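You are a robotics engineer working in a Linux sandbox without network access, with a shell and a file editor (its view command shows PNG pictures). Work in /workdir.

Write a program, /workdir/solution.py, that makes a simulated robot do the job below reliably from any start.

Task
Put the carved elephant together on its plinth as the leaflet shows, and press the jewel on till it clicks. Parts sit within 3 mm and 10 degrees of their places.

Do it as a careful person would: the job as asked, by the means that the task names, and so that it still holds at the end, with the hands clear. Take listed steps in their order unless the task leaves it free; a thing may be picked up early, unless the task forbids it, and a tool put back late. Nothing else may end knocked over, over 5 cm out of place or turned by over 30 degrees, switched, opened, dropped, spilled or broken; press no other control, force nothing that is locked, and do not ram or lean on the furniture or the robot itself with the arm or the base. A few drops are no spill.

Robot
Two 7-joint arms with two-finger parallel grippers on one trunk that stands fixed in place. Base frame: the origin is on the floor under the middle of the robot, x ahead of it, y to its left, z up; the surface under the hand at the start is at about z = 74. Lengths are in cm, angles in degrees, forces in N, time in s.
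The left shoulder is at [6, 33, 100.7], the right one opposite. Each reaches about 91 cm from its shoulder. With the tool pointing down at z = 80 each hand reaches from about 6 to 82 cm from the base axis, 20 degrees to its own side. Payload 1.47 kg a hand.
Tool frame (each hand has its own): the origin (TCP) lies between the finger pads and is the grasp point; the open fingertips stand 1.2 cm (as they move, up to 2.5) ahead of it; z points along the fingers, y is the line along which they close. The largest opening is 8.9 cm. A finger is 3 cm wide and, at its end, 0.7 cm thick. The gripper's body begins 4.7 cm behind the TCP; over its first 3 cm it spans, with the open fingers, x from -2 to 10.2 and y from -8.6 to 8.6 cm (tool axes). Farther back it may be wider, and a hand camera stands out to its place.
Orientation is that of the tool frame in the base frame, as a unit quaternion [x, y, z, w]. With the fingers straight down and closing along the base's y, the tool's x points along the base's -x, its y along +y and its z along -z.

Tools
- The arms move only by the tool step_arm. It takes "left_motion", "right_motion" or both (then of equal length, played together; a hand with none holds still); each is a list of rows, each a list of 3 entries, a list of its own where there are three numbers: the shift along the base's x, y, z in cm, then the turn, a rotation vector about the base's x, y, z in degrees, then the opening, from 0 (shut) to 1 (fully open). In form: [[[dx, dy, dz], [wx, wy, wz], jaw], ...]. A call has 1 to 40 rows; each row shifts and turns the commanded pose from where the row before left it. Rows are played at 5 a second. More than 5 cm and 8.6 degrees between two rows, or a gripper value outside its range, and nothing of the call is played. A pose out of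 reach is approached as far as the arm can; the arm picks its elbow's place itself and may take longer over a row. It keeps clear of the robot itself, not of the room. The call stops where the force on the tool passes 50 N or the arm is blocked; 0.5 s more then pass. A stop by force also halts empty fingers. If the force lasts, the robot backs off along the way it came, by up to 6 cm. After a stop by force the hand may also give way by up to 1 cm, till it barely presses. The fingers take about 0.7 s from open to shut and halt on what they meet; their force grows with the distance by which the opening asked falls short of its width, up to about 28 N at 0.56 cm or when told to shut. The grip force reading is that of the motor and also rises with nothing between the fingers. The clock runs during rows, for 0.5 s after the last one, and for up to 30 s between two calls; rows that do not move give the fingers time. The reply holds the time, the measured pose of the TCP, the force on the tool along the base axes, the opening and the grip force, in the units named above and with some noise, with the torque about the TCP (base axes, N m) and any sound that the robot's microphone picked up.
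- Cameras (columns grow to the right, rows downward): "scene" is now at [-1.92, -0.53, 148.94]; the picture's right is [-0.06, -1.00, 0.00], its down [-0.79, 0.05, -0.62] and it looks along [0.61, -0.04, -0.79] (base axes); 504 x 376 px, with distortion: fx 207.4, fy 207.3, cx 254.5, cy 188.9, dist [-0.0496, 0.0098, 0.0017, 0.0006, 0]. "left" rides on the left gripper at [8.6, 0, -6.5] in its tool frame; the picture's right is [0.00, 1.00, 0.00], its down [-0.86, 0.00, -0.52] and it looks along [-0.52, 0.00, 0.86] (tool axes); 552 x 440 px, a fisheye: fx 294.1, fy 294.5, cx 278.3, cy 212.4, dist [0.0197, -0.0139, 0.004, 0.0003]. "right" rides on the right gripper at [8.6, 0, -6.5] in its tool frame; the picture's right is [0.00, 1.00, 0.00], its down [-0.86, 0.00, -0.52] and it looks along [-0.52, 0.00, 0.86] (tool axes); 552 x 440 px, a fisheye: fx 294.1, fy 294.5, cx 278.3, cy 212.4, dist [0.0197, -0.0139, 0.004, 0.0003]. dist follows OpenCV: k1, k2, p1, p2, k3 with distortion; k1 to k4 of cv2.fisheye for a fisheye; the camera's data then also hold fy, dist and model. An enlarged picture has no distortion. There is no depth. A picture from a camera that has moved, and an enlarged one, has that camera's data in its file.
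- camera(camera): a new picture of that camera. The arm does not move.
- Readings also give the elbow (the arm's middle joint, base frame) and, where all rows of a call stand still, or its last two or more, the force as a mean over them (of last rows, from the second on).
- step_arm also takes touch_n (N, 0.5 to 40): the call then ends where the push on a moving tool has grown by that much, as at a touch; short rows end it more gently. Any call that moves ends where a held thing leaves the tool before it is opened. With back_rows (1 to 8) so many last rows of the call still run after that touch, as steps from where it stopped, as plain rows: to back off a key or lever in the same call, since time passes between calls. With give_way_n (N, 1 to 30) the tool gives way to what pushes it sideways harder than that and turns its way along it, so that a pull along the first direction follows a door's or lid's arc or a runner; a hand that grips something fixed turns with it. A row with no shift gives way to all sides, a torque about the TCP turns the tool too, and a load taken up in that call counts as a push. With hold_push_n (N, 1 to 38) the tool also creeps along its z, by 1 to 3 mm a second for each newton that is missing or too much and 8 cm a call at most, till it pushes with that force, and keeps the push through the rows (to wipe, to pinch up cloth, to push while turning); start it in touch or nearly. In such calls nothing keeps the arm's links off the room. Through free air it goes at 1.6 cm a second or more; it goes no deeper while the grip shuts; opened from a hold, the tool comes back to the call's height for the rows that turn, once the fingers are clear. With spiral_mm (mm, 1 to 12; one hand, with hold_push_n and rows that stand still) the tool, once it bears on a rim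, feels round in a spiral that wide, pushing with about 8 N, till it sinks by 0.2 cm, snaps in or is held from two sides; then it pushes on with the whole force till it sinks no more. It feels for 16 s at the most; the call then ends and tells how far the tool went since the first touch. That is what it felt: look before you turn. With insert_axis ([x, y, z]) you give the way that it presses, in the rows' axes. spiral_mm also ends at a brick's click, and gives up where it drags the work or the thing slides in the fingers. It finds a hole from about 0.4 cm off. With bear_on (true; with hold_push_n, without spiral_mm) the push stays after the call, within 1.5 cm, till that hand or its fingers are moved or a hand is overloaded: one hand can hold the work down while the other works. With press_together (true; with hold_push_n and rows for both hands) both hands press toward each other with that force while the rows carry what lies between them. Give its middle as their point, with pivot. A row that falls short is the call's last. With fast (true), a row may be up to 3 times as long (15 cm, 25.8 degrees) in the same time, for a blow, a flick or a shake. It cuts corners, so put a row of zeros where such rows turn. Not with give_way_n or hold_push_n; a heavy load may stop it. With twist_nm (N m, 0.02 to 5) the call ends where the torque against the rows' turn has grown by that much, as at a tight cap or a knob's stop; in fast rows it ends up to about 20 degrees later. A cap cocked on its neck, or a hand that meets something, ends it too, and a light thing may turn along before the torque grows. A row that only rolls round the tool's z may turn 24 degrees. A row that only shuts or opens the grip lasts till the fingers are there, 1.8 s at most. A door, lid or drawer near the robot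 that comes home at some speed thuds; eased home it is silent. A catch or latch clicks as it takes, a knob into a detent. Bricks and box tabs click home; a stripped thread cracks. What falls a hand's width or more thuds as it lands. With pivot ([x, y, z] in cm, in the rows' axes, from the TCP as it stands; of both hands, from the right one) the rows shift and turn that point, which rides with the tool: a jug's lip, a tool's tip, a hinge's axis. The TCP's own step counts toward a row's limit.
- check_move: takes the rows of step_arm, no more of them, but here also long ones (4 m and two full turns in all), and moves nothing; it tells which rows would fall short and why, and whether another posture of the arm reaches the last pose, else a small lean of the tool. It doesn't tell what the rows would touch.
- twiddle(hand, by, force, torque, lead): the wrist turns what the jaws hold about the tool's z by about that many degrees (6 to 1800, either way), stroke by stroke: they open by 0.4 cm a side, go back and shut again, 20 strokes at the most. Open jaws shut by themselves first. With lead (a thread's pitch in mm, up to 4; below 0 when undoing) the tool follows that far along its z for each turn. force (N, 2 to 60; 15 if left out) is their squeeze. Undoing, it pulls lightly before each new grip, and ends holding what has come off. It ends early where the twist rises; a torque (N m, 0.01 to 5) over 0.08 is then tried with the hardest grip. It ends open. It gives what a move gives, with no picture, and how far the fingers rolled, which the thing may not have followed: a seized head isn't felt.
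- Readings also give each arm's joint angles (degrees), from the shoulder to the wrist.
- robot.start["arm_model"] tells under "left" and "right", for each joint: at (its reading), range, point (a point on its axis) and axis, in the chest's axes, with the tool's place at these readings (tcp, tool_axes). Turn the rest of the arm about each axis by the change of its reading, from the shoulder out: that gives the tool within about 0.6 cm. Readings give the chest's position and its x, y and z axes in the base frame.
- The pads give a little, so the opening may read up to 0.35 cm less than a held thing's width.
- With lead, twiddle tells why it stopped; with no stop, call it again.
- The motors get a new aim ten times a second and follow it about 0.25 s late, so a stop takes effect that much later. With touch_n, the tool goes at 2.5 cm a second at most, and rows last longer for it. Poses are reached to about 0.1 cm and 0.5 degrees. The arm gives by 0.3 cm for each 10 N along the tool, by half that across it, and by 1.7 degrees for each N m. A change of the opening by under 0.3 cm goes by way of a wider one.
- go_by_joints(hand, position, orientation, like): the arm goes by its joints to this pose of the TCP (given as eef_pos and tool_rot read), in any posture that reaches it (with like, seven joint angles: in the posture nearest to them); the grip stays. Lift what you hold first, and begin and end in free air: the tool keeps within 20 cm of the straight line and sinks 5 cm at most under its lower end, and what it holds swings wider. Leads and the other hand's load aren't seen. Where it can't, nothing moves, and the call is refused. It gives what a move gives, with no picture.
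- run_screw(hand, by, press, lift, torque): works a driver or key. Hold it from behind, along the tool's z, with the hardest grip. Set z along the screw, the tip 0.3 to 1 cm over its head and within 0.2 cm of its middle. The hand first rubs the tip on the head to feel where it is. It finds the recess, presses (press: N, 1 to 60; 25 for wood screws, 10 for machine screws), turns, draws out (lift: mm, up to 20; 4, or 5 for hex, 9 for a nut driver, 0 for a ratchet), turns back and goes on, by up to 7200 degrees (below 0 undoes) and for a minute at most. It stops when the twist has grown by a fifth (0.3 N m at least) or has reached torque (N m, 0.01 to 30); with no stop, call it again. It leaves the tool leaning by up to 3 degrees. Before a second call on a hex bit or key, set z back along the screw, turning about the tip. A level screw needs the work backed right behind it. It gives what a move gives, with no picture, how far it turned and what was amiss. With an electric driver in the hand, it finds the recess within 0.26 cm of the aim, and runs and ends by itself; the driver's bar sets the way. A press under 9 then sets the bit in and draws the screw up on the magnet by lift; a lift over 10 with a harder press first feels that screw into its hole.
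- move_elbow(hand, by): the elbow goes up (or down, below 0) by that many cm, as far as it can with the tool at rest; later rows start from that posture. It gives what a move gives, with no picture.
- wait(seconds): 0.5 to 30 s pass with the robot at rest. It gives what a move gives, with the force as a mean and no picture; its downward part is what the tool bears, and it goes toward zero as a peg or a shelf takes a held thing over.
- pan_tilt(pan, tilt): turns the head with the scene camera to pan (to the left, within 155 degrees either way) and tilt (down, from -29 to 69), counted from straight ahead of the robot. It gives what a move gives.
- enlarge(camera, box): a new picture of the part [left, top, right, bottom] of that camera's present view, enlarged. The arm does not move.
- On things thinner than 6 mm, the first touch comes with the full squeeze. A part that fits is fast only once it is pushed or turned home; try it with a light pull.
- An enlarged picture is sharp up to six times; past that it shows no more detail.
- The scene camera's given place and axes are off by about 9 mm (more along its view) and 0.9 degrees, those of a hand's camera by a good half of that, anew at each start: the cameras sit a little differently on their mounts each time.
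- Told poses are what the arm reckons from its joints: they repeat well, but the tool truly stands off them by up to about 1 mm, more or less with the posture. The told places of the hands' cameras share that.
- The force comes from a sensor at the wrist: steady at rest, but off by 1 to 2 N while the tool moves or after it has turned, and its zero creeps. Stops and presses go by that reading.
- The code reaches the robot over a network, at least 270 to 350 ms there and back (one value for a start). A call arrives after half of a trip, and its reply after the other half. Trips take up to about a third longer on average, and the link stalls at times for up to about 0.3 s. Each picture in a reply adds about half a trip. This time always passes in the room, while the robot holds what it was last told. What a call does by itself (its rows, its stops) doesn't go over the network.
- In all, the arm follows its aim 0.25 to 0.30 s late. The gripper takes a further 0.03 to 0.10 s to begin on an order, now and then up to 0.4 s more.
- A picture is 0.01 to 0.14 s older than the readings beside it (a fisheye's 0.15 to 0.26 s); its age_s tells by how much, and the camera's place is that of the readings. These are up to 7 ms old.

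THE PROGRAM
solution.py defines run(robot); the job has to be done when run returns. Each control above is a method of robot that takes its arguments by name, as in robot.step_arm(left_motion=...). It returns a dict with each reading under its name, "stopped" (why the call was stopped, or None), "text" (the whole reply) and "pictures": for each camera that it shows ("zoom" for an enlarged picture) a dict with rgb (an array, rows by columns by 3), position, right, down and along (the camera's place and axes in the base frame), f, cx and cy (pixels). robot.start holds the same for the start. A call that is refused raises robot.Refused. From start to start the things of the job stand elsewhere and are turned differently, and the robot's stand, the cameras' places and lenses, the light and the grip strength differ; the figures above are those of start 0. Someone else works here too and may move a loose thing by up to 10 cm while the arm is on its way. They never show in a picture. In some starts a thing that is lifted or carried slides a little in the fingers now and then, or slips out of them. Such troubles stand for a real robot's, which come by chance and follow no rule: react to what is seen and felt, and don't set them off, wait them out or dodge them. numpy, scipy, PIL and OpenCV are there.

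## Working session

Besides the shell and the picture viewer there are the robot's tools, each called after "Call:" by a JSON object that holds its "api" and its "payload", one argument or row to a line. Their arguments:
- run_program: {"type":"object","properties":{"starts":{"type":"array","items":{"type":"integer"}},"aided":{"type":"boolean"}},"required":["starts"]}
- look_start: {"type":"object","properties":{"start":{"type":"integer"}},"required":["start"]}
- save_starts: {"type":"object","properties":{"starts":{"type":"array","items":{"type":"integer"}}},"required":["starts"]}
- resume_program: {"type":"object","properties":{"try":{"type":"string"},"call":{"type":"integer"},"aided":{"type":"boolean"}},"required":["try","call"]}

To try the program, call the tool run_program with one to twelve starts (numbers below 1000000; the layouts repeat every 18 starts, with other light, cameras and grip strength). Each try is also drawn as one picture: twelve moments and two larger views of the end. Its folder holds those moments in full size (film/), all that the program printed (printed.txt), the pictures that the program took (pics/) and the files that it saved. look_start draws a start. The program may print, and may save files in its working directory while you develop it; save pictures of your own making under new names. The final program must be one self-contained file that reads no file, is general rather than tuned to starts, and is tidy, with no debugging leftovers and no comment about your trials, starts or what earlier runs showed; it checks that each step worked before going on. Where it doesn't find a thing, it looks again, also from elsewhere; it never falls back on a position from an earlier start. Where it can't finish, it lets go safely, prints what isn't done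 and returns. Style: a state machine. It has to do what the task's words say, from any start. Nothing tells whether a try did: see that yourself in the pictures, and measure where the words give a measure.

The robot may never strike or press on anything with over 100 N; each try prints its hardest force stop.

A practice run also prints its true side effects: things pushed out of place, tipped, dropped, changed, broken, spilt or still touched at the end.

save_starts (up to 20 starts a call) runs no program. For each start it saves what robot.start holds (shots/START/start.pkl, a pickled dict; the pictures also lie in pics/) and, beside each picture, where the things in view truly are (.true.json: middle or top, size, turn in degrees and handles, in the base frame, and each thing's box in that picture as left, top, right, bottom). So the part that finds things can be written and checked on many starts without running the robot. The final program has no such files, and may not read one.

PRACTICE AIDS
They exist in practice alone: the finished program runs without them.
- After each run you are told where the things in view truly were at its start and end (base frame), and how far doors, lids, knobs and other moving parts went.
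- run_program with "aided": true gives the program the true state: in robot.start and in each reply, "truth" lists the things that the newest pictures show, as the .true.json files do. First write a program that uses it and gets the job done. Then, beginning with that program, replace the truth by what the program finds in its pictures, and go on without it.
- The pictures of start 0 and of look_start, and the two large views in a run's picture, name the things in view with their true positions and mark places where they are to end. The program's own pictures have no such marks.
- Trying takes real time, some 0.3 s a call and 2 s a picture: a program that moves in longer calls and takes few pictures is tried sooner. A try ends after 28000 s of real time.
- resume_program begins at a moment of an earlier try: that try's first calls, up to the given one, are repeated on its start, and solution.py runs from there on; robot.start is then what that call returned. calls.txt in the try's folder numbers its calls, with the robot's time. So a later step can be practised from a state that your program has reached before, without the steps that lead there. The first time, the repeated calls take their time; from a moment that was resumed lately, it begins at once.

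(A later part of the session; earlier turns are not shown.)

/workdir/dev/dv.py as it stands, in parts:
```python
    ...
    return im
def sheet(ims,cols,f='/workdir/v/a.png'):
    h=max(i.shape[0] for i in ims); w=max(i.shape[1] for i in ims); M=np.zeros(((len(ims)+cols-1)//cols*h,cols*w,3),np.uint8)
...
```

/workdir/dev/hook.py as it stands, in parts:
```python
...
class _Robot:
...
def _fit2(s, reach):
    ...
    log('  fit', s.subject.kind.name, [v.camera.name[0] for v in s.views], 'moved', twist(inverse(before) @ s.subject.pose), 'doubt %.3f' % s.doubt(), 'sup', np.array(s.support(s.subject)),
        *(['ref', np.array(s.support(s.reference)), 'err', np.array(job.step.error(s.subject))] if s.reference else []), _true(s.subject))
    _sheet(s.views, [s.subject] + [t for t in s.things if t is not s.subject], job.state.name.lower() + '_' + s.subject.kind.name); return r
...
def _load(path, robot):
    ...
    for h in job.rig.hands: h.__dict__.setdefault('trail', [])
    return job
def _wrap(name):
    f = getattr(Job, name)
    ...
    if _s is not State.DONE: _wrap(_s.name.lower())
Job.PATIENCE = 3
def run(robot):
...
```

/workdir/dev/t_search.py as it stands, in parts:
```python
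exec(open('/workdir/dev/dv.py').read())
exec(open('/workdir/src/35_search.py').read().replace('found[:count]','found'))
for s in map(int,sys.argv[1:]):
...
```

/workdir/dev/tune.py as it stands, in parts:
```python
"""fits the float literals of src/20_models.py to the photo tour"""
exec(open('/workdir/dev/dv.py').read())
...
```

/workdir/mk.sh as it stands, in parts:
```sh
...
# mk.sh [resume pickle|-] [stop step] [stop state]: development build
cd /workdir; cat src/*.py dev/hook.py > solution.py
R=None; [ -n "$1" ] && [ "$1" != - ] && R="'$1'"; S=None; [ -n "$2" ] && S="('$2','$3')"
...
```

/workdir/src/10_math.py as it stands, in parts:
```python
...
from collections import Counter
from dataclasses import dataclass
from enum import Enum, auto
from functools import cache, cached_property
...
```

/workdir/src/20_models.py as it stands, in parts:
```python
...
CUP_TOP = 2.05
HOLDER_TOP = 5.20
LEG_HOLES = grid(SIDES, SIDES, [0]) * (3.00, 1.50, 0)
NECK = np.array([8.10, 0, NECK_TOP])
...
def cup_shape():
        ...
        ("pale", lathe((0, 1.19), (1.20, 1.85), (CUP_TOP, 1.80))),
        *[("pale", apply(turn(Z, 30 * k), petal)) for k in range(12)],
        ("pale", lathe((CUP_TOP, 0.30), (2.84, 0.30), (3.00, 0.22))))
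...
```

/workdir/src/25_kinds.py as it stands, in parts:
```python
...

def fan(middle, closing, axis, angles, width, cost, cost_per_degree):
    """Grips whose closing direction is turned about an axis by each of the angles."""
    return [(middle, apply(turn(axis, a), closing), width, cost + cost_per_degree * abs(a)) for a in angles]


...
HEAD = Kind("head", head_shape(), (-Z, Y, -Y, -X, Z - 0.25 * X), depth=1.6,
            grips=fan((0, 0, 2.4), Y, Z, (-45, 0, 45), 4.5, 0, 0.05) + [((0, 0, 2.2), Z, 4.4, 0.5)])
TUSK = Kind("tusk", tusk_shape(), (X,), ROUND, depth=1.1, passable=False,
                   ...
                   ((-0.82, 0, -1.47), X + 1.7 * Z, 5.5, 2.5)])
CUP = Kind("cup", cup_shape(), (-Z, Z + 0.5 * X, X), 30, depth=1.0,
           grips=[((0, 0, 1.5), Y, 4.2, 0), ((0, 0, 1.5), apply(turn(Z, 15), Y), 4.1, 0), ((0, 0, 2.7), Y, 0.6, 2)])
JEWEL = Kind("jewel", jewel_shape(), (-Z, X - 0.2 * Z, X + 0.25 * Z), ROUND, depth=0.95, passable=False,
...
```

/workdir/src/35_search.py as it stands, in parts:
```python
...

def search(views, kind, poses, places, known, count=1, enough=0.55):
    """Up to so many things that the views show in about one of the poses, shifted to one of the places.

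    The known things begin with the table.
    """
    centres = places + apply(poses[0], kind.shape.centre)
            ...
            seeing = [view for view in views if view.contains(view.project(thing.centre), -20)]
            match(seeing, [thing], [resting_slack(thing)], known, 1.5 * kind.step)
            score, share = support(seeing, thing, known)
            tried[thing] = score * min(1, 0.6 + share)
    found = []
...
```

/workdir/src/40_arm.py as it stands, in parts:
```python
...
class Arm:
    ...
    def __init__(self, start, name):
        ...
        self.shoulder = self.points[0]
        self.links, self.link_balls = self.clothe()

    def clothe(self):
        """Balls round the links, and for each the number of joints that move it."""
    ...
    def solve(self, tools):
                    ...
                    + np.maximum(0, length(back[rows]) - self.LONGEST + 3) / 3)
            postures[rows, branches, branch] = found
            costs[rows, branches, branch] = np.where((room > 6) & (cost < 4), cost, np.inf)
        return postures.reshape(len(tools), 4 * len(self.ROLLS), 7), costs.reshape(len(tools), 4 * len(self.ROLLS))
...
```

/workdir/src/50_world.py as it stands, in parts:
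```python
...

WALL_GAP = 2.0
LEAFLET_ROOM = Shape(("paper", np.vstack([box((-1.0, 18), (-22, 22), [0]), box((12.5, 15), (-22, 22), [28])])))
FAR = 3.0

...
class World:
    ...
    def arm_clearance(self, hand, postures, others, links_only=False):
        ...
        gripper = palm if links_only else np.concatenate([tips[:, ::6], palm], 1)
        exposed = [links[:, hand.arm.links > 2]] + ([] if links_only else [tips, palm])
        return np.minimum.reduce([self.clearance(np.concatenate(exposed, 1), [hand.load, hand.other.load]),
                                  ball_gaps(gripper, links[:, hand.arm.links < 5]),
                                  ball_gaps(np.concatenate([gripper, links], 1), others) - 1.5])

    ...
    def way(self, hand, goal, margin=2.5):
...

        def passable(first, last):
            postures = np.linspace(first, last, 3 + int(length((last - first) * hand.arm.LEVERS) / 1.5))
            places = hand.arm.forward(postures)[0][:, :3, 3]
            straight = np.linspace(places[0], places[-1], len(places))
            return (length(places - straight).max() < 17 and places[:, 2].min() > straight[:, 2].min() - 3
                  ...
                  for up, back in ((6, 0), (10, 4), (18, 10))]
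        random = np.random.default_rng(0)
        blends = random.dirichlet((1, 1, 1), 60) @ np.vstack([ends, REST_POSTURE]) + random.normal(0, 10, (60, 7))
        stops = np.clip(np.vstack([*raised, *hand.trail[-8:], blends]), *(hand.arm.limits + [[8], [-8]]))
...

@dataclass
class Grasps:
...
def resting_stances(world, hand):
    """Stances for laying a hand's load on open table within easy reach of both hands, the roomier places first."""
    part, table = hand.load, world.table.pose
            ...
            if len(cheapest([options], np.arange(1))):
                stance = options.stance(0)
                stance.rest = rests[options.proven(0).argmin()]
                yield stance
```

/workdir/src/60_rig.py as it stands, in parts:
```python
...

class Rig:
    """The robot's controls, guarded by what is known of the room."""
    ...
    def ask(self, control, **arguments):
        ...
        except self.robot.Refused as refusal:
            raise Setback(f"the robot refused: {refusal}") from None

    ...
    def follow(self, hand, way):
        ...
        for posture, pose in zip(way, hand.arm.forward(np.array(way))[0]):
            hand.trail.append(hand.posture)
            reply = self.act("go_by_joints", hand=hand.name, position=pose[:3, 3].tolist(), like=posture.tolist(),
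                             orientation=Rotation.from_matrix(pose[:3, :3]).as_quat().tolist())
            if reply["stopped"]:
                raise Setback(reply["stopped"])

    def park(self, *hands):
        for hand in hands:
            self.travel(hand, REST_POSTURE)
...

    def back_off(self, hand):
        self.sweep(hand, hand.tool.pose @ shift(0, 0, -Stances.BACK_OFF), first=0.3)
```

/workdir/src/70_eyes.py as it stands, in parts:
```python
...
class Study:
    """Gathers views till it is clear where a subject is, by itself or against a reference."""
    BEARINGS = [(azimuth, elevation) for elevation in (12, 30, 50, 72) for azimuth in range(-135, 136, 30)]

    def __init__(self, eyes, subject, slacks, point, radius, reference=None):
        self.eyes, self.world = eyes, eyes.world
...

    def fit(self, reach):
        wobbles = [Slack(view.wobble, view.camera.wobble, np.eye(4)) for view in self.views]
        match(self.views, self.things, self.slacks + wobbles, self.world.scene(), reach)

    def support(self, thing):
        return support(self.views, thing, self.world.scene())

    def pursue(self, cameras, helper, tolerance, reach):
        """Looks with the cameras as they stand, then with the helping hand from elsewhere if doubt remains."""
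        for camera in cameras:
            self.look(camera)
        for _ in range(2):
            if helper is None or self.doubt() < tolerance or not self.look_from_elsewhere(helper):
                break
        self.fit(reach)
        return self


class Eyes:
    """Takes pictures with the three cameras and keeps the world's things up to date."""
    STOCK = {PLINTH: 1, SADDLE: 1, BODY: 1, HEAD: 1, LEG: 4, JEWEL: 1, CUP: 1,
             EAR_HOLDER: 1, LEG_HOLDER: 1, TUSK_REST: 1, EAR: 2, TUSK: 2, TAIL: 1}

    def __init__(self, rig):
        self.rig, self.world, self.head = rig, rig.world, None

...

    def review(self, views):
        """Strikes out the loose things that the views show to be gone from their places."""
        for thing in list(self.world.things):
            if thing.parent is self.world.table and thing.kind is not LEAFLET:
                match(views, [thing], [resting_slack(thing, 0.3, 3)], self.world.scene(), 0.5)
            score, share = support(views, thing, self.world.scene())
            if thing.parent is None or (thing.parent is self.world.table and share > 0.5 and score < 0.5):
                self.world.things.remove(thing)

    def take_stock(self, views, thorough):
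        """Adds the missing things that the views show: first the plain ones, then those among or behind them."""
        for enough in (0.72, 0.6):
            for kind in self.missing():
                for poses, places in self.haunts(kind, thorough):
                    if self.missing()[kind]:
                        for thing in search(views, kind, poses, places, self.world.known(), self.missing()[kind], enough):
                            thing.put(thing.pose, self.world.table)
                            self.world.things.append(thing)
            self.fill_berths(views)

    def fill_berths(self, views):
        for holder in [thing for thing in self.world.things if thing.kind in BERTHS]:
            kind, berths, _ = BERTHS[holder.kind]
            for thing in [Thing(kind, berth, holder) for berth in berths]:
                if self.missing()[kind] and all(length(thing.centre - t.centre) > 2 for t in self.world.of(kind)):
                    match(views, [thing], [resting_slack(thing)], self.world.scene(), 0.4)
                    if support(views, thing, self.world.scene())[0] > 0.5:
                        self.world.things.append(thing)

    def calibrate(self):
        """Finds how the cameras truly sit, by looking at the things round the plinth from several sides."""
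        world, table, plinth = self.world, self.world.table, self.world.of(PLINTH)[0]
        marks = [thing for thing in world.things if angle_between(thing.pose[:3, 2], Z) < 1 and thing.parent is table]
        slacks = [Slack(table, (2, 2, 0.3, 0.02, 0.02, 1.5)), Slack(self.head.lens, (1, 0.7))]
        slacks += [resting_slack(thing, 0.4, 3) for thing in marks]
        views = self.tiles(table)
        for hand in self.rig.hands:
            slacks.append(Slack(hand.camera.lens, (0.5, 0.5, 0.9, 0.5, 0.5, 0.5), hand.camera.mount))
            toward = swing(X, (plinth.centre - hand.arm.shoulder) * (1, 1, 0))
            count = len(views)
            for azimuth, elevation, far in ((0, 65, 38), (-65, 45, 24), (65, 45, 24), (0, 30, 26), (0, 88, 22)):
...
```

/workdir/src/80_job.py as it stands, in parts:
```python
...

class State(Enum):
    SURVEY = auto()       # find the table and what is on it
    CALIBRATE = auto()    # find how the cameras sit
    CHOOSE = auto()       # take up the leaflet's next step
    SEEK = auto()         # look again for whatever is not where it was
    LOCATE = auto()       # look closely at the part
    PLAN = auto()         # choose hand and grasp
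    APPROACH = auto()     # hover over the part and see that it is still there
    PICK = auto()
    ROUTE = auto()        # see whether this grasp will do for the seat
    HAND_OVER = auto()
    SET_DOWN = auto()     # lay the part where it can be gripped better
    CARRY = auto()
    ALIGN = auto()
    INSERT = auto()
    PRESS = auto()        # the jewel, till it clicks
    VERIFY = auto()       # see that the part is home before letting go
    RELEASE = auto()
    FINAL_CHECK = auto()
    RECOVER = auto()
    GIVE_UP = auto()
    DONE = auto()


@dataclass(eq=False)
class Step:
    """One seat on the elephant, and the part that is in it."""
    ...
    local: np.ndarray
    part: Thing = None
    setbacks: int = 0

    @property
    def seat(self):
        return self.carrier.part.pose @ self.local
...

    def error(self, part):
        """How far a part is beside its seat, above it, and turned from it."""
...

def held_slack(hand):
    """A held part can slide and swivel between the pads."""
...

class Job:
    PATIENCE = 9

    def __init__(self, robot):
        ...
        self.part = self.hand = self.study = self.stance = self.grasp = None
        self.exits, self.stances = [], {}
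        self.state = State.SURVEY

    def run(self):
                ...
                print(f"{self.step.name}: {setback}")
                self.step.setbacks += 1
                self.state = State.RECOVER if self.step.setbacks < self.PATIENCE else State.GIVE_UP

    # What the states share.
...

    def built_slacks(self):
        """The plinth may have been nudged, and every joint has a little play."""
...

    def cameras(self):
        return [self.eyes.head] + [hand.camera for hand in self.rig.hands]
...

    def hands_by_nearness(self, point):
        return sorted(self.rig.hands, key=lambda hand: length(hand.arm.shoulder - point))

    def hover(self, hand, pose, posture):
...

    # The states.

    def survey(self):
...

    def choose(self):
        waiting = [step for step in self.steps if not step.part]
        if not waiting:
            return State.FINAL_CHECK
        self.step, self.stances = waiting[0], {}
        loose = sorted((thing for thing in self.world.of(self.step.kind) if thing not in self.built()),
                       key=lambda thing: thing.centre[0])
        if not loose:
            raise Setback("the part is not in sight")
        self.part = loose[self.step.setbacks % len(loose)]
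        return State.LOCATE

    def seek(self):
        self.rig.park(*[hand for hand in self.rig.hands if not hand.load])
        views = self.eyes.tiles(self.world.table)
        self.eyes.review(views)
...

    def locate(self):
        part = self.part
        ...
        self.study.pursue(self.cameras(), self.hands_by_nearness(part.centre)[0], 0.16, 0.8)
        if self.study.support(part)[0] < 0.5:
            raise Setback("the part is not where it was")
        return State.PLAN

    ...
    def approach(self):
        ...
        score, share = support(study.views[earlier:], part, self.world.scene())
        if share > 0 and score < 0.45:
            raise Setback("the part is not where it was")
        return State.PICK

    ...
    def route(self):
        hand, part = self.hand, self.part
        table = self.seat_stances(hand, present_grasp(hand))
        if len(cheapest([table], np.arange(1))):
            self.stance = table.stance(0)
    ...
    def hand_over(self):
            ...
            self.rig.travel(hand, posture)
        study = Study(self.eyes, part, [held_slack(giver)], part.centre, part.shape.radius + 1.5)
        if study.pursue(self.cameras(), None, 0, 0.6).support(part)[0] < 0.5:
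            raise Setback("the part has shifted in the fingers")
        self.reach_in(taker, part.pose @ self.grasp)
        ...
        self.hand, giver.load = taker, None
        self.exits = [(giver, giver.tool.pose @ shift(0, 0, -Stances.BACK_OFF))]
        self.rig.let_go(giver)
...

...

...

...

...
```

```bash
cd /workdir; cat > /tmp/e.py <<'E'
exec(open('/workdir/dev/ed.py').read())
ed('src/25_kinds.py',
'''def fan(middle, closing, axis, angles, width, cost, cost_per_degree):
    """Grips whose closing direction is turned about an axis by each of the angles."""
    return [(middle, apply(turn(axis, a), closing), width, cost + cost_per_degree * abs(a)) for a in angles]
''','''def fan(middle, angles, width, cost):
    """Grips whose closing direction is turned from y about z by each of the angles."""
    return [(middle, apply(turn(Z, angle), Y), width, cost) for angle in angles]
''',
"fan((0, 0, 2.4), Y, Z, (-45, 0, 45), 4.5, 0, 0.05) + [((0, 0, 2.2), Z, 4.4, 0.5)])",
"[((0, 0, 2.4), Y, 4.5, 0), ((0, 0, 2.2), Z, 4.4, 0.5), *fan((0, 0, 2.4), (-45, 45), 4.5, 2.2)])",
'''X), 30, depth=1.0,
           grips=[((0, 0, 1.5), Y, 4.2, 0), ((0, 0, 1.5), apply(turn(Z, 15), Y), 4.1, 0), ((0, 0, 2.7), Y, 0.6, 2)])''',
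'''X), 90, depth=1.0,
           grips=[*fan((0, 0, 1.5), (15, 45, 75), 4.1, 0), ((0, 0, 2.7), Y, 0.6, 2)])''')
ed('src/20_models.py',"turn(Z, 30 * k), petal)) for k in range(12)]","turn(Z, angle), petal)) for angle in range(0, 360, PETAL)]","HOLDER_TOP = 5.20\n","PETAL = 30\nHOLDER_TOP = 5.20\n")
ed('src/35_search.py',
'''count=1, enough=0.55):''','''count=1, enough=0.55, riders=()):''',
'''    The known things begin with the table.
''','''    The known things begin with the table.  Riders, each (kind, local pose), are what stands on the sought thing.
''',
'''            match(seeing, [thing], [resting_slack(thing)], known, 1.5 * kind.step)
            score, share = support(seeing, thing, known)
''','''            group = [thing] + [Thing(*rider, thing) for rider in riders]
            match(seeing, group, [resting_slack(thing)], known + group, 1.5 * kind.step)
            score, share = support(seeing, thing, known + group)
''')
ed('src/40_arm.py',
"        self.links, self.link_balls = self.clothe()\n","        self.links, self.link_balls = self.clothe()\n        self.refused = []\n",
"            postures[rows, branches, branch] = found\n","""            for _, goal in self.refused:
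                cost[length(found - goal) < 20] = np.inf
            postures[rows, branches, branch] = found
""")
ed('src/50_world.py',
"WALL_GAP = 2.0\n","WALL_GAP = 2.0\nTRUNK_RADIUS = 19.0\n",
"                                  ball_gaps(gripper, links[:, hand.arm.links < 5]),\n",
"                                  (length(outer[..., :2]) - outer[..., 3]).min(1) - TRUNK_RADIUS,\n                                  ball_gaps(gripper, links[:, hand.arm.links < 5]),\n",
"        exposed = [","        outer = np.concatenate([gripper, links[:, hand.arm.links >= 5]], 1)\n        exposed = [",
"        def passable(first, last):\n","""        def passable(first, last):
            if any(length(refused - [first, last]).max() < 10 for refused in hand.arm.refused):
                return False
""",
"np.random.default_rng(0)\n        blends","np.random.default_rng(len(hand.arm.refused))\n        blends",
'''    """Stances for laying a hand's load on open table within easy reach of both hands, the roomier places first."""''',
'''    """Stances for laying a hand's load on open table, each with the pose it will rest in; the handier first."""''',
'''                stance = options.stance(0)
                stance.rest = rests[options.proven(0).argmin()]
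                yield stance
''','''                yield options.stance(0), rests[options.proven(0).argmin()]
''')
between('src/60_rig.py','            hand.trail.append(','            if reply["stopped"]:','''            hand.trail.append(hand.posture)
            try:
                reply = self.act("go_by_joints", hand=hand.name, position=pose[:3, 3].tolist(), like=posture.tolist(),
                                 orientation=Rotation.from_matrix(pose[:3, :3]).as_quat().tolist())
            except Refusal:
                hand.arm.refused.append(np.array([hand.posture, posture]))
                raise
''')
ed('src/60_rig.py','raise Setback(f"the robot refused','raise Refusal(f"the robot refused','class Rig:','''class Refusal(Setback):
    """The robot would not do what it was asked."""


class Rig:''')
between('src/70_eyes.py','    def fit(self, reach):','    def support(self, thing):','''    def fit(self, reach):
        wobbles = [Slack(view.wobble, view.camera.wobble, np.eye(4)) for view in self.views]
        match(self.views, self.things, self.slacks + wobbles, self.world.scene(), reach)

    def cast_about(self, offsets):
        """Where the subject fits poorly, fits it again from each offset of its slack and keeps the best."""
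        subject, own = self.subject, self.slacks[0]
        score, share = self.support(subject)
        if score > 0.72 or share == 0:
            return self
        tried = [(score + 0.05, subject.local)]
        for six in offsets:
            subject.local = own.rest @ untwist(six) @ inverse(own.frame)
            slack = Slack(subject, 2 * own.deviations, frame=own.frame)
            match(self.views, [subject], [slack], self.world.scene(), 0.8)
            fit, seen = self.support(subject)
            tried.append((fit * min(1, 1.5 * seen / share), subject.local))
            if tried[-1][0] > 0.8:
                break
        subject.local = max(tried, key=lambda trial: trial[0])[1]
        own.rest = subject.local @ own.frame
        self.fit(0.3)
        return self

''')
ed('src/70_eyes.py','''    """Gathers views till it is clear where a subject is, by itself or against a reference."""''',
'''    """Gathers views till it is clear where a subject is, by itself or against a reference.

    The first of the slacks is the subject's own.
    """''',
'''    def pursue(self,''','''    def refutes(self, thing):
        score, share = self.support(thing)
        return score < 0.45 and share > 0.25

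    def pursue(self,''')
between('src/70_eyes.py','    def review(self, views):','    def take_stock(','''    def review(self, views):
        """Strikes out the things that are gone from their places, and tells whether there were any."""
        world, gone = self.world, []
        for thing in world.things:
            if thing.parent is None:
                gone.append(thing)
            elif thing.kind is not LEAFLET and thing.parent.kind in (TABLE, *BERTHS):
                score, share = support(views, thing, world.scene())
                if score < 0.6 and share > 0.4:
                    match(views, [thing], [resting_slack(thing, 0.3, 3)], world.scene(), 0.5)
                    if support(views, thing, world.scene())[0] < 0.5:
                        gone.append(thing)
        for thing in gone:
            if thing.kind is PLINTH:
                self.follow_plinth(views, thing)
            else:
                world.things = [other for other in world.things if not other.rides_on(thing)]
        return bool(gone)

    def follow_plinth(self, views, plinth):
        """Seeks the plinth, with all that is on it, round the place where it was."""
        group = [thing for thing in self.world.things if thing.rides_on(plinth)]
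        riders = [(thing.kind, inverse(plinth.pose) @ thing.pose) for thing in group if thing is not plinth]
        found = search(views, PLINTH, turns(Z, heading(plinth.pose) + np.arange(-84, 85, 12)),
                       PLINTH.places(plinth.pose[:3, 3], (14, 14, 0)), self.world.known(*group), riders=riders)
        if not found:
            raise Setback("the plinth is not in sight")
        plinth.put(found[0].pose, self.world.table)

    def scout(self, hands, kind, last_seen):
        """Looks down on the table with the hands' cameras till a thing turns up, first where the head cannot see."""
        spots = apply(self.world.table.pose, grid(np.arange(-30, 20, 2), np.arange(-44, 45, 2), [0.5]))
        eye, wanted = self.head.lens.pose[:3, 3], self.missing()[kind]
        odds = 0.03 + (length((spots - last_seen)[:, :2]) < 8)
        for thing in self.world.known(*self.world.of(LEAFLET))[1:]:
            back = inverse(thing.pose)
            odds += np.isfinite(thing.shape.cast(apply(back, eye), unit(spots - eye) @ back[:3, :3].T)).any(1)
        neighbours = cdist(spots, spots) < 13
        while odds.sum() > 0.5 and self.missing()[kind] == wanted:
            patch = neighbours[(neighbours @ odds).argmax()]
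            spot = np.average(spots[patch], 0, odds[patch])
            odds[patch] = 0
            hand = min(hands, key=lambda h: length(h.arm.shoulder - spot))
            self.rig.park(hand.other)
            toward = swing(X, (spot - hand.arm.shoulder) * (1, 1, 0))
            for elevation in (88, 72, 55):
                posture = self.vantage(hand, spot, apply(toward @ turn(Y, elevation), X), (34, 40))
                if posture is not None:
                    self.rig.travel(hand, posture)
                    self.take_stock([self.look(hand.camera, spot, 16)], thorough=True)
                    break

''')
between('src/80_job.py','class State(Enum):','@dataclass','''class State(Enum):
    SURVEY = auto()       # find the table and what is on it
    CALIBRATE = auto()    # find how the cameras sit
    CHOOSE = auto()       # take up the leaflet's next step
    LOCATE = auto()       # look closely at the part
    PLAN = auto()         # choose hand and grasp
    APPROACH = auto()     # hover over the part and see that it is still there
    PICK = auto()
    ROUTE = auto()        # see how the part is held and whether that will do for its seat
    HAND_OVER = auto()
    SET_DOWN = auto()     # lay the part where it can be gripped better
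    CARRY = auto()
    ALIGN = auto()
    INSERT = auto()
    PRESS = auto()        # the jewel, till it clicks
    VERIFY = auto()       # see that the part is home before letting go
    RELEASE = auto()
    INSPECT = auto()      # see that parts have stayed in their seats
    MEND = auto()         # take hold again of a part that has not
    SEEK = auto()         # look over the table for whatever has moved or is missing
    RECOVER = auto()
    GIVE_UP = auto()
    DONE = auto()


''')
ed('src/80_job.py',
"    part: Thing = None\n    setbacks: int = 0\n","    part: Thing = None\n    stance: Stance = None\n    checked: bool = True\n    setbacks: int = 0\n",
'''def held_slack(hand):''','''SLIDES = sorted(grid((0, -1, 1), [0], (0, 1, -1), [0], range(-60, 61, 20), [0]), key=lambda six: length(six / (1, 1, 1, 1, 20, 1)))


def held_slack(hand):''',
"    PATIENCE = 9\n","    PATIENCE = 12\n")
between('src/80_job.py','    def built_slacks(self):','    def cameras(self):','''    def waiting(self):
        return [step for step in self.steps if not step.part]

    def free_hands(self):
        return [hand for hand in self.rig.hands if not hand.load]

    def doubt_the_work(self):
        for step in self.steps[1:]:
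            step.checked = not step.part

    def built_slacks(self):
        """The plinth may have been nudged, and every joint has a little play."""
        return [resting_slack(self.steps[0].part, 0.4, 3)] + [step.slack(1) for step in self.steps[1:] if step.part]

    def study_load(self, cameras):
        """Sees how the part sits in the fingers."""
        part = self.part
        study = Study(self.eyes, part, [held_slack(self.hand)], part.centre, part.shape.radius + 2)
        return study.pursue(cameras, None, 0, 0.7).cast_about(SLIDES)

    def study_seat(self, radius, helper=None):
        """Sees how the part in the fingers stands to its seat."""
        part, carrier = self.part, self.step.carrier.part
        point = (self.step.seat[:3, 3] + part.centre) / 2
        study = Study(self.eyes, part, [held_slack(self.hand)] + self.built_slacks(), point,
                      radius + 0.5 * part.shape.radius, carrier)
        study.pursue(self.cameras(), helper, 0.05, 0.1 * radius + 0.2).cast_about(SLIDES)
        if study.refutes(carrier):
            self.doubt_the_work()
            raise Setback(f"the {carrier.kind.name} is not where it was")
        if study.refutes(part):
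            raise Setback("the part is not clearly seen in the fingers")

    def has_slid(self):
        """Whether the part is held otherwise than its stance was planned for."""
        slide = twist(self.part.local @ self.stance.grasp)
        return length(slide[:3]) > 0.5 or length(slide[3:]) > 8

    def withdraw(self):
        while self.exits:
            hand, pose = self.exits[-1]
            if not hand.other.load:
                self.rig.park(hand.other)
            self.exits.pop()
            self.rig.glide(hand, pose, first=0.2)

''')
ed('src/80_job.py','''    def error(self, part):''','''    def slack(self, looseness):
        play = looseness * np.array([0.03, 0.03, 0.03, 0.7, 0.7, 0.01 if self.kind.period == ROUND else 1.2])
        return Slack(self.part, play, inverse(self.carrier.part.pose) @ self.nearest_seat(self.part))

    def error(self, part):''',
'''    def hands_by_nearness(self, point):
        return sorted(self.rig.hands, key=lambda hand: length(hand.arm.shoulder - point))
''','''    def hands_by_nearness(self, point):
        return sorted(self.rig.hands, key=lambda hand: (bool(hand.load), length(hand.arm.shoulder - point)))
''')
between('src/80_job.py','    def choose(self):','    def locate(self):','''    def choose(self):
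        if not self.waiting():
            print("The elephant is together and the jewel has clicked.")
            return State.DONE
        if self.hand and self.hand.load:
            return State.ROUTE if self.step is self.waiting()[0] else State.SET_DOWN
        self.step, self.stances = self.waiting()[0], {}
        loose = sorted((thing for thing in self.world.of(self.step.kind) if thing not in self.built()),
                       key=lambda thing: (self.troubles[thing], thing is not self.part, thing.centre[0]))
        if not loose:
            raise Setback("the part is not in sight")
        self.part = loose[0]
        return State.LOCATE

''')
ed('src/80_job.py',"        self.exits, self.stances = [], {}\n","        self.exits, self.stances, self.troubles = [], {}, Counter()\n",
"                self.step.setbacks += 1\n","                self.step.setbacks += 1\n                self.troubles[self.part] += 1\n",
'''        if self.study.support(part)[0] < 0.5:
''','''        if self.study.support(part)[0] < 0.5:
            part.put(part.pose)
''',
'''        if share > 0 and score < 0.45:
''','''        if share > 0 and score < 0.45:
            part.put(part.pose)
''',
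'''        hand, part = self.hand, self.part
        table = self.seat_stances(''','''        hand, part = self.hand, self.part
        self.study_load([hand.camera, self.eyes.head])
        table = self.seat_stances(''',
'''        study = Study(self.eyes, part, [held_slack(giver)], part.centre, part.shape.radius + 1.5)
        if study.pursue(self.cameras(), None, 0, 0.6).support(part)[0] < 0.5:
''','''        planned = part.local
        if self.study_load(self.cameras()).refutes(part) or has_slid(part, inverse(planned)):
''',
'''    def has_slid(self):
        """Whether the part is held otherwise than its stance was planned for."""
        slide = twist(self.part.local @ self.stance.grasp)
        return length(slide[:3]) > 0.5 or length(slide[3:]) > 8

''','',
'''class Job:''','''def has_slid(part, grasp):
    """Whether a part is held otherwise than was planned."""
    slide = twist(part.local @ grasp)
    return length(slide[:3]) > 0.5 or length(slide[3:]) > 8


class Job:''')
between('src/80_job.py','    def set_down(self):','def run(robot):','''    def set_down(self):
        options = []
        for stance, rest in itertools.islice(resting_stances(self.world, self.hand), 8):
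            plans = [plan for hand in self.rig.hands for plan in direct_plans(self.takes(hand, rest), self.leaves(hand))]
            options.append((stance.cost + min([take.cost + leave.cost for take, leave in plans], default=20), stance, rest))
            if plans:
                break
        if not options:
            raise Setback("there is no place to set the part down")
        self.lay(*min(options, key=lambda option: option[0])[1:])
        self.step.setbacks += 1
        return State.CHOOSE if self.step.setbacks < self.PATIENCE else State.GIVE_UP

    def carry(self):
        hand, step = self.hand, self.step
        self.hover(hand, shifted(self.stance.tool, step.outlet + Stances.LIFT * Z), self.stance.posture)
        self.study_seat(6)
        if has_slid(self.part, self.stance.grasp):
            raise Setback("the part has shifted in the fingers")
        self.exits = [(hand, hand.tool.pose)]
        goal = self.in_line(step.outlet)
        self.rig.sweep(hand, goal, last=0.3, touch_n=4)
        self.exits.append((hand, goal))
        return State.ALIGN

    def align(self):
        hand, step = self.hand, self.step
        for _ in range(4):
            self.study_seat(3, hand.other)
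            if has_slid(self.part, self.stance.grasp):
                raise Setback("the part has shifted in the fingers")
            aside, _, turned = step.error(self.part)
            if aside < 0.2 and turned < 2.5:
                return State.INSERT
            self.rig.sweep(hand, self.in_line(step.outlet), last=0.3)
        raise Setback("the part does not come into line with its seat")

    def insert(self):
        hand, step = self.hand, self.step
        axis = step.seat[:3, 2]
        for gap in (0.5, 0.2, 0):
            self.rig.glide(hand, self.in_line((step.kind.depth + gap) * axis), 0.2, 0.2)
        self.rig.glide(hand, self.in_line(-0.08 * axis), 0.08, 0.08, touch_n=4)
        proud = step.error(self.part)[1]
        if step.kind is JEWEL and proud < 0.6:
            return State.PRESS
        if proud < 0.25:
            return State.VERIFY
        if step.kind is CUP:
            self.part.local = self.part.local @ turn(Z, PETAL)
            raise Setback("its square hole is not in line with the peg; turning it on by a petal")
        raise Setback(f"the part stopped {proud:.1f} cm short of its seat")

    def press(self):
        for force in (12, 22, 32):
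            reply = self.rig.glide(self.hand, shifted(self.hand.tool.pose, -1.2 * Z), 0.05, 0.05, touch_n=force)
            if "click" in reply["text"]:
                return State.VERIFY
        raise Setback("the jewel did not click")

    def verify(self):
        self.study_seat(3)
        aside, proud, turned = self.step.error(self.part)
        if aside > 0.25 or proud > 0.25 or turned > 7:
            raise Setback("the part is not seen in its seat")
        return State.RELEASE

    def release(self):
        hand, step = self.hand, self.step
        self.rig.park(hand.other)
        step.stance = replace(self.stance, grasp=inverse(self.part.local))
        step.part, step.checked = hand.unload(step.carrier.part), False
        self.leave(hand)
        if not self.waiting():
            self.doubt_the_work()
        return State.INSPECT

    def inspect(self):
        step = next((step for step in reversed(self.steps) if not step.checked), None)
        if step is None:
            return State.SEEK
        part, step.checked = step.part, True
        slacks = [step.slack(6)] + [slack for slack in self.built_slacks() if slack.thing is not part]
        study = Study(self.eyes, part, slacks, part.centre, part.shape.radius + 2.5, step.carrier.part)
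        helper = self.hand.other if self.hand.load else self.hand
        for tolerance in (0.12, 0):
            study.pursue([helper.camera, self.eyes.head] if tolerance else [], helper, tolerance, 0.6)
            aside, proud, turned = step.error(part)
            if not study.refutes(part) and np.hypot(aside, proud) < 0.25 and turned < 8.5:
                return State.INSPECT
        print(f"{step.name}: it is not in its seat")
        step.setbacks += 1
        if study.refutes(part):
            for other in self.steps[::-1]:
                if other.part and other.part.rides_on(part):
                    other.part.put(other.part.pose)
                    other.part, other.checked = None, True
        elif not self.hand.load:
            self.step, self.part, self.stances = step, part, {}
            return State.MEND
        return State.INSPECT

    def mend(self):
        step = self.step
        self.hand, self.stance, step.checked = step.stance.hand, step.stance, False
        tool = self.part.pose @ self.stance.grasp
        gripper = carried(tool, gripper_balls([self.stance.opening]))
        if step.setbacks >= self.PATIENCE or self.world.clearance(gripper, [self.part])[0] < 0:
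            return State.GIVE_UP
        self.rig.set_fingers(self.hand, self.stance.opening)
        self.hover(self.hand, tool @ shift(0, 0, -Stances.BACK_OFF), self.stance.posture)
        self.reach_in(self.hand, tool)
        self.rig.seize(self.hand, self.part, self.stance.width)
        step.part = None
        self.exits = [(self.hand, shifted(tool, step.outlet + up * Z)) for up in (Stances.LIFT, 0)]
        self.rig.glide(self.hand, self.in_line(-0.15 * step.seat[:3, 2]), 0.08, 0.08, touch_n=6)
        return State.PRESS if step.kind is JEWEL else State.VERIFY

    def seek(self):
        self.rig.park(*self.free_hands())
        if not all(step.checked for step in self.steps):
            self.rig.park(self.hand)
        views = self.eyes.tiles(self.world.table)
        changed = self.eyes.review(views)
        if changed or self.wanted():
            self.eyes.take_stock(views, thorough=True)
        if self.wanted():
            self.eyes.scout(self.free_hands(), self.wanted(), (self.part or self.steps[0].part).centre)
        return State.CHOOSE if all(step.checked for step in self.steps) else State.INSPECT

    def recover(self):
        self.withdraw()
        return State.SEEK if self.steps else State.SURVEY

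    def give_up(self):
        with suppress(Setback):
            self.withdraw()
        with suppress(Setback, StopIteration):
            if self.hand and self.hand.load:
                self.lay(*next(resting_stances(self.world, self.hand)))
        with suppress(Setback):
            if self.world.table:
                self.rig.park(*self.free_hands())
        undone = [step.name for step in self.steps if not (step.part and step.checked)]
        print("Not done:", ", ".join(undone) if self.steps else "everything")
        return State.DONE


''')
ed('src/80_job.py','''    # The states.
''','''    def leave(self, hand):
        """Opens the fingers and draws them back."""
        away = hand.tool.pose @ shift(0, 0, -Stances.BACK_OFF)
        self.exits = [(hand, away)]
        self.rig.let_go(hand)
        self.rig.sweep(hand, away, first=0.3)
        self.exits = []

    def lay(self, stance, rest):
        """Lowers the load till it touches the table, and leaves it there."""
        hand, above = stance.hand, shifted(stance.tool, (2 + Stances.LIFT) * Z)
        self.hover(hand, above, stance.posture)
        self.exits = [(hand, above)]
        self.rig.glide(hand, shifted(stance.tool, -0.3 * Z), last=0.05, touch_n=3)
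        self.rig.glide(hand, shifted(hand.tool.pose, 0.1 * Z))
        hand.unload().put(rest, self.world.table)
        self.leave(hand)

    def in_line(self, offset):
        """The tool's pose that holds the part in line with its seat, at an offset."""
        return shifted(self.step.nearest_seat(self.part), offset) @ inverse(self.part.local)

    # The states.
''','''        self.exits = [(giver, giver.tool.pose @ shift(0, 0, -Stances.BACK_OFF))]
        self.rig.let_go(giver)
        self.rig.back_off(giver)
        self.exits = []
''','''        self.leave(giver)
''','''    def free_hands(self):''','''    def wanted(self):
        """The kind of part that is needed next, if none is at hand."""
        kind = next((step.kind for step in self.waiting()), None)
        return kind if set(self.world.of(kind)) <= set(self.built()) else None

    def free_hands(self):''',
"            self.hand.load:","            self.hand.load:") if False else ed('src/80_job.py','''    # The states.
''','''    def leave(self, hand):
        """Opens the fingers and draws them back."""
        away = hand.tool.pose @ shift(0, 0, -Stances.BACK_OFF)
        self.exits = [(hand, away)]
        self.rig.let_go(hand)
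        self.rig.sweep(hand, away, first=0.3)
        self.exits = []

    def lay(self, stance, rest):
        """Lowers the load till it touches the table, and leaves it there."""
        hand, above = stance.hand, shifted(stance.tool, (2 + Stances.LIFT) * Z)
        self.hover(hand, above, stance.posture)
        self.exits = [(hand, above)]
        self.rig.glide(hand, shifted(stance.tool, -0.3 * Z), last=0.05, touch_n=3)
        self.rig.glide(hand, shifted(hand.tool.pose, 0.1 * Z))
        hand.unload().put(rest, self.world.table)
        self.leave(hand)

    def in_line(self, offset):
        """The tool's pose that holds the part in line with its seat, at an offset."""
        return shifted(self.step.nearest_seat(self.part), offset) @ inverse(self.part.local)

    # The states.
''','''        self.exits = [(giver, giver.tool.pose @ shift(0, 0, -Stances.BACK_OFF))]
        self.rig.let_go(giver)
        self.rig.back_off(giver)
        self.exits = []
''','''        self.leave(giver)
''','''    def free_hands(self):''','''    def wanted(self):
        """The kind of part that is needed next, if none is at hand."""
        kind = next((step.kind for step in self.waiting()), None)
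        return kind if set(self.world.of(kind)) <= set(self.built()) else None

    def free_hands(self):''')
between('src/60_rig.py','\n    def back_off(self, hand):',None,'\n\n')
ed('src/10_math.py',"from dataclasses import dataclass\n","from contextlib import suppress\nfrom dataclasses import dataclass, replace\n")
ed('dev/hook.py',"    return job\n","    for h in job.rig.hands: h.arm.__dict__.setdefault('refused', [])\n    job.__dict__.setdefault('troubles', Counter())\n    return job\n",
"np.array(job.step.error(s.subject))]","np.array(next((t for t in job.steps if t.part is s.subject), job.step).error(s.subject))]","Job.PATIENCE = 3","Job.PATIENCE = 6")
E
python3 /tmp/e.py; export OMP_NUM_THREADS=1 OPENBLAS_NUM_THREADS=1; python3 dev/dry.py 014_start8/s0298_ROUTE; ./mk.sh runs/014_start8/s0298_ROUTE.pkl
```

```text
014_start8/s0298_ROUTE sim 497 calls 459 pics 206 cpu 59 HO ['tail'] SD ['left tusk', 'right tusk'] ['The elephant is together and the jewel has clicked.']
```

Call:
{"api": "resume_program", "payload": {
  "try": "014_start8",
  "call": 298,
  "aided": true
}}

```text
start 8: the program ran to its end; ended at 1219 s after 383 calls; force stops 0; side effects: none; picture: runs/015_start8/film.png
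truly, at the start (base frame, cm): oval plinth middle [51.1, 0.3, 74.9], turned -71.0 degrees; elephant leg middle [40.7, 18.1, 77.2], turned 21.0 degrees; elephant leg middle [31.0, -2.2, 77.2], turned -161.0 degrees; elephant leg middle [67.8, 29.1, 77.2], turned -9.0 degrees; elephant leg middle [39.9, -6.9, 77.2], turned -28.0 degrees; elephant body middle [36.2, 30.8, 77.9], turned 160.0 degrees; elephant head middle [62.0, -21.5, 77.0], turned -92.0 degrees; elephant ear middle [40.4, -16.2, 78.1], turned 86.0 degrees; elephant ear middle [39.9, -22.8, 78.1], turned 86.0 degrees; elephant tail middle [30.4, -37.2, 74.5], turned -66.0 degrees; wooden tusk middle [50.2, -40.3, 75.7], turned -101.0 degrees; wooden tusk middle [55.1, -41.2, 75.7], turned -101.0 degrees; saddle middle [36.7, 4.8, 76.2], turned -124.0 degrees; lotus cup middle [62.8, 0.4, 75.5], turned -166.0 degrees; flame jewel middle [53.9, -13.4, 75.7], turned -25.0 degrees; ear holder middle [39.9, -22.8, 76.6], turned -94.0 degrees
truly, at the end (base frame, cm): oval plinth middle [51.1, 0.3, 74.9], turned -71.0 degrees; elephant leg middle [51.6, 3.6, 78.0], turned 85.0 degrees; elephant leg middle [53.5, -2.1, 78.0], turned -128.0 degrees; elephant leg middle [48.7, 2.6, 78.0], turned 10.0 degrees; elephant leg middle [50.7, -3.0, 78.0], turned 81.0 degrees; elephant body middle [50.5, 2.0, 84.3], turned 109.0 degrees; elephant head middle [47.9, 9.7, 85.6], turned 108.0 degrees; elephant ear middle [50.9, 8.2, 85.8], turned -72.0 degrees; elephant ear middle [46.3, 6.7, 85.8], turned 108.0 degrees; elephant tail middle [30.4, -37.2, 74.5], turned -66.0 degrees; wooden tusk middle [44.9, 10.7, 83.6], turned 47.0 degrees; wooden tusk middle [49.8, 12.2, 83.6], turned 169.0 degrees; saddle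 middle [51.2, 0.2, 85.1], turned 109.0 degrees; lotus cup middle [62.8, 0.4, 75.5], turned -166.0 degrees; flame jewel middle [53.9, -13.4, 75.7], turned -25.0 degrees; ear holder middle [39.9, -22.8, 76.6], turned -94.0 degrees
300 left tusk: there is no place to set the part down
313 left tusk: the part has shifted in the fingers
321 left tusk: the robot refused: it found no way there; nothing moved
412 right tusk: there is no place to set the part down
426 right tusk: the part has shifted in the fingers
615 tail: the left arm has no free way
628 tail: the left arm has no free way
641 tail: the left arm has no free way
654 tail: the left arm has no free way
667 tail: the left arm has no free way
680 tail: the left arm has no free way
680 Not done: tail, cup, jewel
```

```bash
cd /workdir; W=150 ./lg.sh 015_start8 | grep -v "fit.*moved.*sup \[[^]]*\] true" | sed -E 's/ true-est.*//; s/moved \[[^]]*\] //; s/stopped in.*TOUCH.*/TOUCH/' | head -70
```

```text
300 stance right cost 2.9 tilt 46 tip [-.42 0. 2.13] dir [.71 0. .71] q [17. 28. -7. 119. -45. 62. 144.]
300 !! left tusk: there is no place to set the part down
306 stock MISSING [tusk]
307 stance right cost .5 tilt 16 tip [-1.18 0. 2.7] dir [.97 -0. -.23] q [47. 18. 4. 115. -15. 33. -72.]
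313 fit tusk [l,r] doubt .132 sup [.41 1.] ref [.86 1.] err [5.61 2.76 10.76]
313 fit tusk [l,r] doubt .179 sup [.78 .73] ref [.9 1.] err [7.52 3.98 58.83]
313 !! left tusk: the part has shifted in the fingers
320 stance right cost .5 tilt 16 tip [-1.18 0. 2.7] dir [.97 -0. -.23] q [47. 18. 4. 115. -15. 33. -72.]
321 REFUSED go_by_joints it found no way there; nothing moved
321 !! left tusk: the robot refused: it found no way there; nothing moved
329 stance right cost .5 tilt 16 tip [-1.18 0. 2.7] dir [.97 -0. -.23] q [47. 18. 4. 115. -15. 33. -72.]
332 step r [37.82 -4.3 76.82] F [.1,.4,.5] w .8 rows 20 {touch_n: 3} TOUCH
341 stance left cost 4.4 tilt 13 tip [-.04 0. 2.58] dir [.97 0. .26] q [28. 22. 20. 131. 5. 19. -48.]
349 step l [37.83 -5.83 76.79] F [.1,.0,.2] w 1.78 rows 15 {touch_n: 3.5} TOUCH
353 stance left cost .9 tilt 38 tip [-.19 0. 2.6] dir [.96 -0. .26] q [21. 24. 28. 108. -37. 83. -156.]
356 fit tusk [l] doubt .326 sup [.73 .84] ref [.89 .17] err [4.94 2.39 .51]
365 fit tusk [l,r,r] doubt .078 sup [.87 .81] ref [.92 .9] err [.26 2.27 .94]
374 fit tusk [l,r,r,r] doubt .074 sup [.88 .8] ref [.92 .92] err [.05 2.04 .13]
379 fit tusk [l] doubt .276 sup [.94 .66] ref [.9 .35] err [.07 .02 .86]
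390 fit tusk [l,s,l] doubt .070 sup [.89 .8] ref [.91 .94] err [.1 .03 6.24]
398 stock tusk .81 [55. -41.] MISSING []
402 stance right cost 2.9 tilt 46 tip [-.42 0. 2.13] dir [.71 0. .71] q [19. 35. -12. 109. -42. 62. 138.]
412 stance right cost 2.9 tilt 46 tip [-.42 0. 2.13] dir [.71 0. .71] q [19. 35. -12. 109. -42. 62. 138.]
412 !! right tusk: there is no place to set the part down
419 stance right cost 1.3 tilt 34 tip [-.32 -0. 2.06] dir [.99 -0. .14] q [27. 49. 11. 67. 24. 77. -54.]
426 fit tusk [s,l,r] doubt .138 sup [.43 .85] ref [.75 .96] err [5.7 3.04 4.12]
426 fit tusk [s,l,r] doubt .141 sup [.76 .74] ref [.75 .96] err [6.11 2.84 37.26]
426 !! right tusk: the part has shifted in the fingers
434 stance right cost 1.3 tilt 34 tip [-.32 -0. 2.06] dir [.99 -0. .14] q [27. 49. 11. 67. 24. 77. -54.]
439 step r [37.78 -4.16 76.82] F [-.1,-.1,.6] w .8 rows 20 {touch_n: 3} TOUCH
448 stance left cost 4.5 tilt 13 tip [.04 0. 2.58] dir [-.97 0. .26] q [31. 22. 18. 131. 6. 19. -48.]
459 stance left cost .6 tilt 38 tip [-.17 -.01 2.55] dir [.96 .01 .27] q [34. 43. -5. 74. -8. 100. 108.]
466 fit tusk [s,l,r] doubt .111 sup [.8 .89] ref [.89 .96] err [5.08 2.74 .69]
480 fit tusk [s,l,r,r,r] doubt .044 sup [.81 .89] ref [.88 .97] err [.05 1.94 .31]
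485 fit tusk [l] doubt .270 sup [.91 .71] ref [.86 .39] err [.08 -.04 1.82]
494 fit tusk [l,s,l] doubt .076 sup [.83 .8] ref [.89 .97] err [.1 .05 3.37]
505 stance right cost 1.7 tilt 3 tip [-0. 2.8 -.1] dir [0. -0. -1.] q [16. -9. 2. 156. -2. 30. 24.]
515 stance right cost .3 tilt 3 tip [-.02 2.9 -.26] dir [-0. -.05 -1.] q [42. 18. 4. 107. -4. 53. 30.]
520 fit ear [s,l,r] doubt .113 sup [.8 .99] ref [.84 .97] err [.09 6.78 2.13]
527 fit ear [s,l,r,l] doubt .045 sup [.81 1.] ref [.89 .86] err [.2 1.96 .83]
534 fit ear [s,l,r,l] doubt .048 sup [.84 1.] ref [.9 .87] err [.03 1.94 .21]
541 fit ear [s,l,r] doubt .070 sup [.84 .77] ref [.88 .84] err [.08 -.04 1.]
549 fit ear [r,s,r] doubt .047 sup [.87 .89] ref [.86 .83] err [.02 .02 3.62]
560 stance right cost 1.6 tilt 26 tip [-0. 3.4 .05] dir [-0. .5 -.87] q [-9. 17. 30. 126. 3. 64. -156.]
570 stance right cost .4 tilt 29 tip [0. 3.31 .01] dir [0. .49 -.87] q [44. 19. -1. 115. -33. 23. 54.]
575 fit ear [l,r] doubt .227 sup [.84 .93] ref [.78 .83] err [.17 6.89 1.02]
586 fit ear [r,l,l] doubt .056 sup [.88 1.] ref [.87 .57] err [.07 1.93 1.22]
592 fit ear [l,r] doubt .140 sup [.87 1.] ref [.84 .38] err [.21 -.15 3.5]
600 fit ear [r,r] doubt .071 sup [.73 1.] ref [.83 .57] err [.05 .01 3.97]
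613 stance left cost 6.5 tilt 5 tip [-2.03 .25 -2.8] dir [-0. 1. -0.] q [72. 67. -0. 46. -0. 62. -84.]
615 !! tail: the left arm has no free way
627 stance left cost 6.3 tilt 5 tip [-2.03 .25 -2.8] dir [-0. 1. -0.] q [72. 67. -0. 46. -0. 62. -84.]
628 !! tail: the left arm has no free way
640 stance left cost 6.5 tilt 5 tip [-2.03 .25 -2.8] dir [-0. 1. -0.] q [72. 67. -0. 46. -0. 62. -84.]
641 !! tail: the left arm has no free way
653 stance left cost 6.5 tilt 5 tip [-2.03 .25 -2.8] dir [-0. 1. -0.] q [72. 67. -0. 46. -1. 62. -84.]
654 !! tail: the left arm has no free way
666 stance left cost 6.5 tilt 5 tip [-2.03 .25 -2.8] dir [-0. 1. -0.] q [72. 67. -0. 46. -0. 62. -84.]
667 !! tail: the left arm has no free way
679 stance left cost 6.5 tilt 5 tip [-2.03 .25 -2.8] dir [-0. 1. -0.] q [72. 67. -0. 46. -0. 62. -84.]
680 !! tail: the left arm has no free way
680 !! Not done: tail,cup,jewel
680 END real 906 cpu 111
```

```bash
cd /workdir; cat > sh.py <<'E'
#!/usr/bin/env python3
# sh.py RUN scale call... : montage of overlay sheets -> v/a.png
import sys,glob,cv2,numpy as np
run,sc=sys.argv[1],float(sys.argv[2]); ims=[]
for c in sys.argv[3:]:
    for f in sorted(glob.glob('/workdir/runs/%s/d%04d_*.jpg'%(run,int(c)))):
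        im=cv2.imread(f); cv2.putText(im,f.split('/')[-1][1:-4],(3,30),0,.5,(255,255,255),1); ims.append(cv2.resize(im,None,fx=sc,fy=sc,interpolation=cv2.INTER_AREA))
W=max(1340,max(i.shape[1] for i in ims)); M=np.zeros((4000,W,3),np.uint8); x=y=h=w=0
for i in ims:
    if x+i.shape[1]>W: x=0; y+=h; h=0
    M[y:y+i.shape[0],x:x+i.shape[1]]=i; x+=i.shape[1]+4; h=max(h,i.shape[0]+3); w=max(w,x)
cv2.imwrite('/workdir/v/a.png',M[:y+h,:w])
E
chmod +x sh.py; ./sh.py 015_start8 .8 300 307 313 412 419 426; ./lg.sh 015_start8 298 435 | grep "fit tusk" | cut -c1-170 | grep -E "^(30|31|32|41|42|43)"
```

```text
300 fit tusk [r,s] moved [.31 -.18 .01 -3.28 -6.49 -1.02] doubt .195 sup [.6 .67] true-est [.2 .03 .23] yaw -161.0/-108 tilt 89
300 fit tusk [r,s] moved [.08 0. 0. -.01 -1.05 -.01] doubt .195 sup [.72 .67] true-est [.23 .11 -.42] yaw -161.0/86 tilt 89
307 fit tusk [r] moved [.07 -.19 .01 -2.85 -0. -.76] doubt .264 sup [.48 .61] true-est [.35 .1 -.33] yaw -162.0/91 tilt 89
307 fit tusk [r] moved [.05 .01 -.07 .22 -.18 -.02] doubt .318 sup [.66 1.] true-est [.29 1.07 1.28] yaw -162.0/-101 tilt 89
313 fit tusk [l,r] moved [-.85 -0. .09 -.04 10.5 .01] doubt .132 sup [.41 1.] ref [.86 1.] err [5.61 2.76 10.76] true-est [-.38 .06 1.07] yaw -31.0/35 tilt 139
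313 fit tusk [l,r] moved [-.03 0. .01 .12 -1.22 -.07] doubt .179 sup [.78 .73] ref [.9 1.] err [7.52 3.98 58.83] true-est [.07 -.03 .13] yaw -31.0/-33 tilt 139
320 fit tusk [r] moved [-.03 0. .01 .01 -.75 -.01] doubt .247 sup [.78 .74] true-est [.1 -.06 .11] yaw -31.0/-32 tilt 139
329 fit tusk [r] moved [-.08 -.02 .02 -.14 .66 -.12] doubt .250 sup [.8 .84] true-est [-.01 -.14 .02] yaw -67.0/-68 tilt 129
412 fit tusk [r,s] moved [.33 .03 .06 1.32 -10.53 -.09] doubt .199 sup [.63 .83] true-est [.02 .05 .18] yaw -39.0/-103 tilt 89
412 fit tusk [r,s] moved [.18 0. .01 .07 .48 -.07] doubt .199 sup [.73 .66] true-est [-.04 .14 -.77] yaw -39.0/77 tilt 89
419 fit tusk [r] moved [.09 .02 .02 .21 -.7 -.05] doubt .261 sup [.61 .66] true-est [-.04 .15 -.68] yaw -39.0/77 tilt 89
419 fit tusk [r] moved [.05 0. -.06 -.01 .15 -0.] doubt .259 sup [.77 .81] true-est [.11 .32 .25] yaw -39.0/-101 tilt 89
426 fit tusk [s,l,r] moved [-.79 .02 .39 .48 4. .02] doubt .138 sup [.43 .85] ref [.75 .96] err [5.7 3.04 4.12] true-est [-.25 -.42 -.29] yaw -138.0/165 tilt 114
426 fit tusk [s,l,r] moved [-.02 .04 .1 .68 .14 .17] doubt .141 sup [.76 .74] ref [.75 .96] err [6.11 2.84 37.26] true-est [-.02 -.07 .09] yaw -138.0/-137 tilt 114
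434 fit tusk [r,s] moved [.01 0. 0. -.03 -.23 .04] doubt .160 sup [.79 .72] true-est [-.02 -.07 .08] yaw -138.0/-138 tilt 114
```

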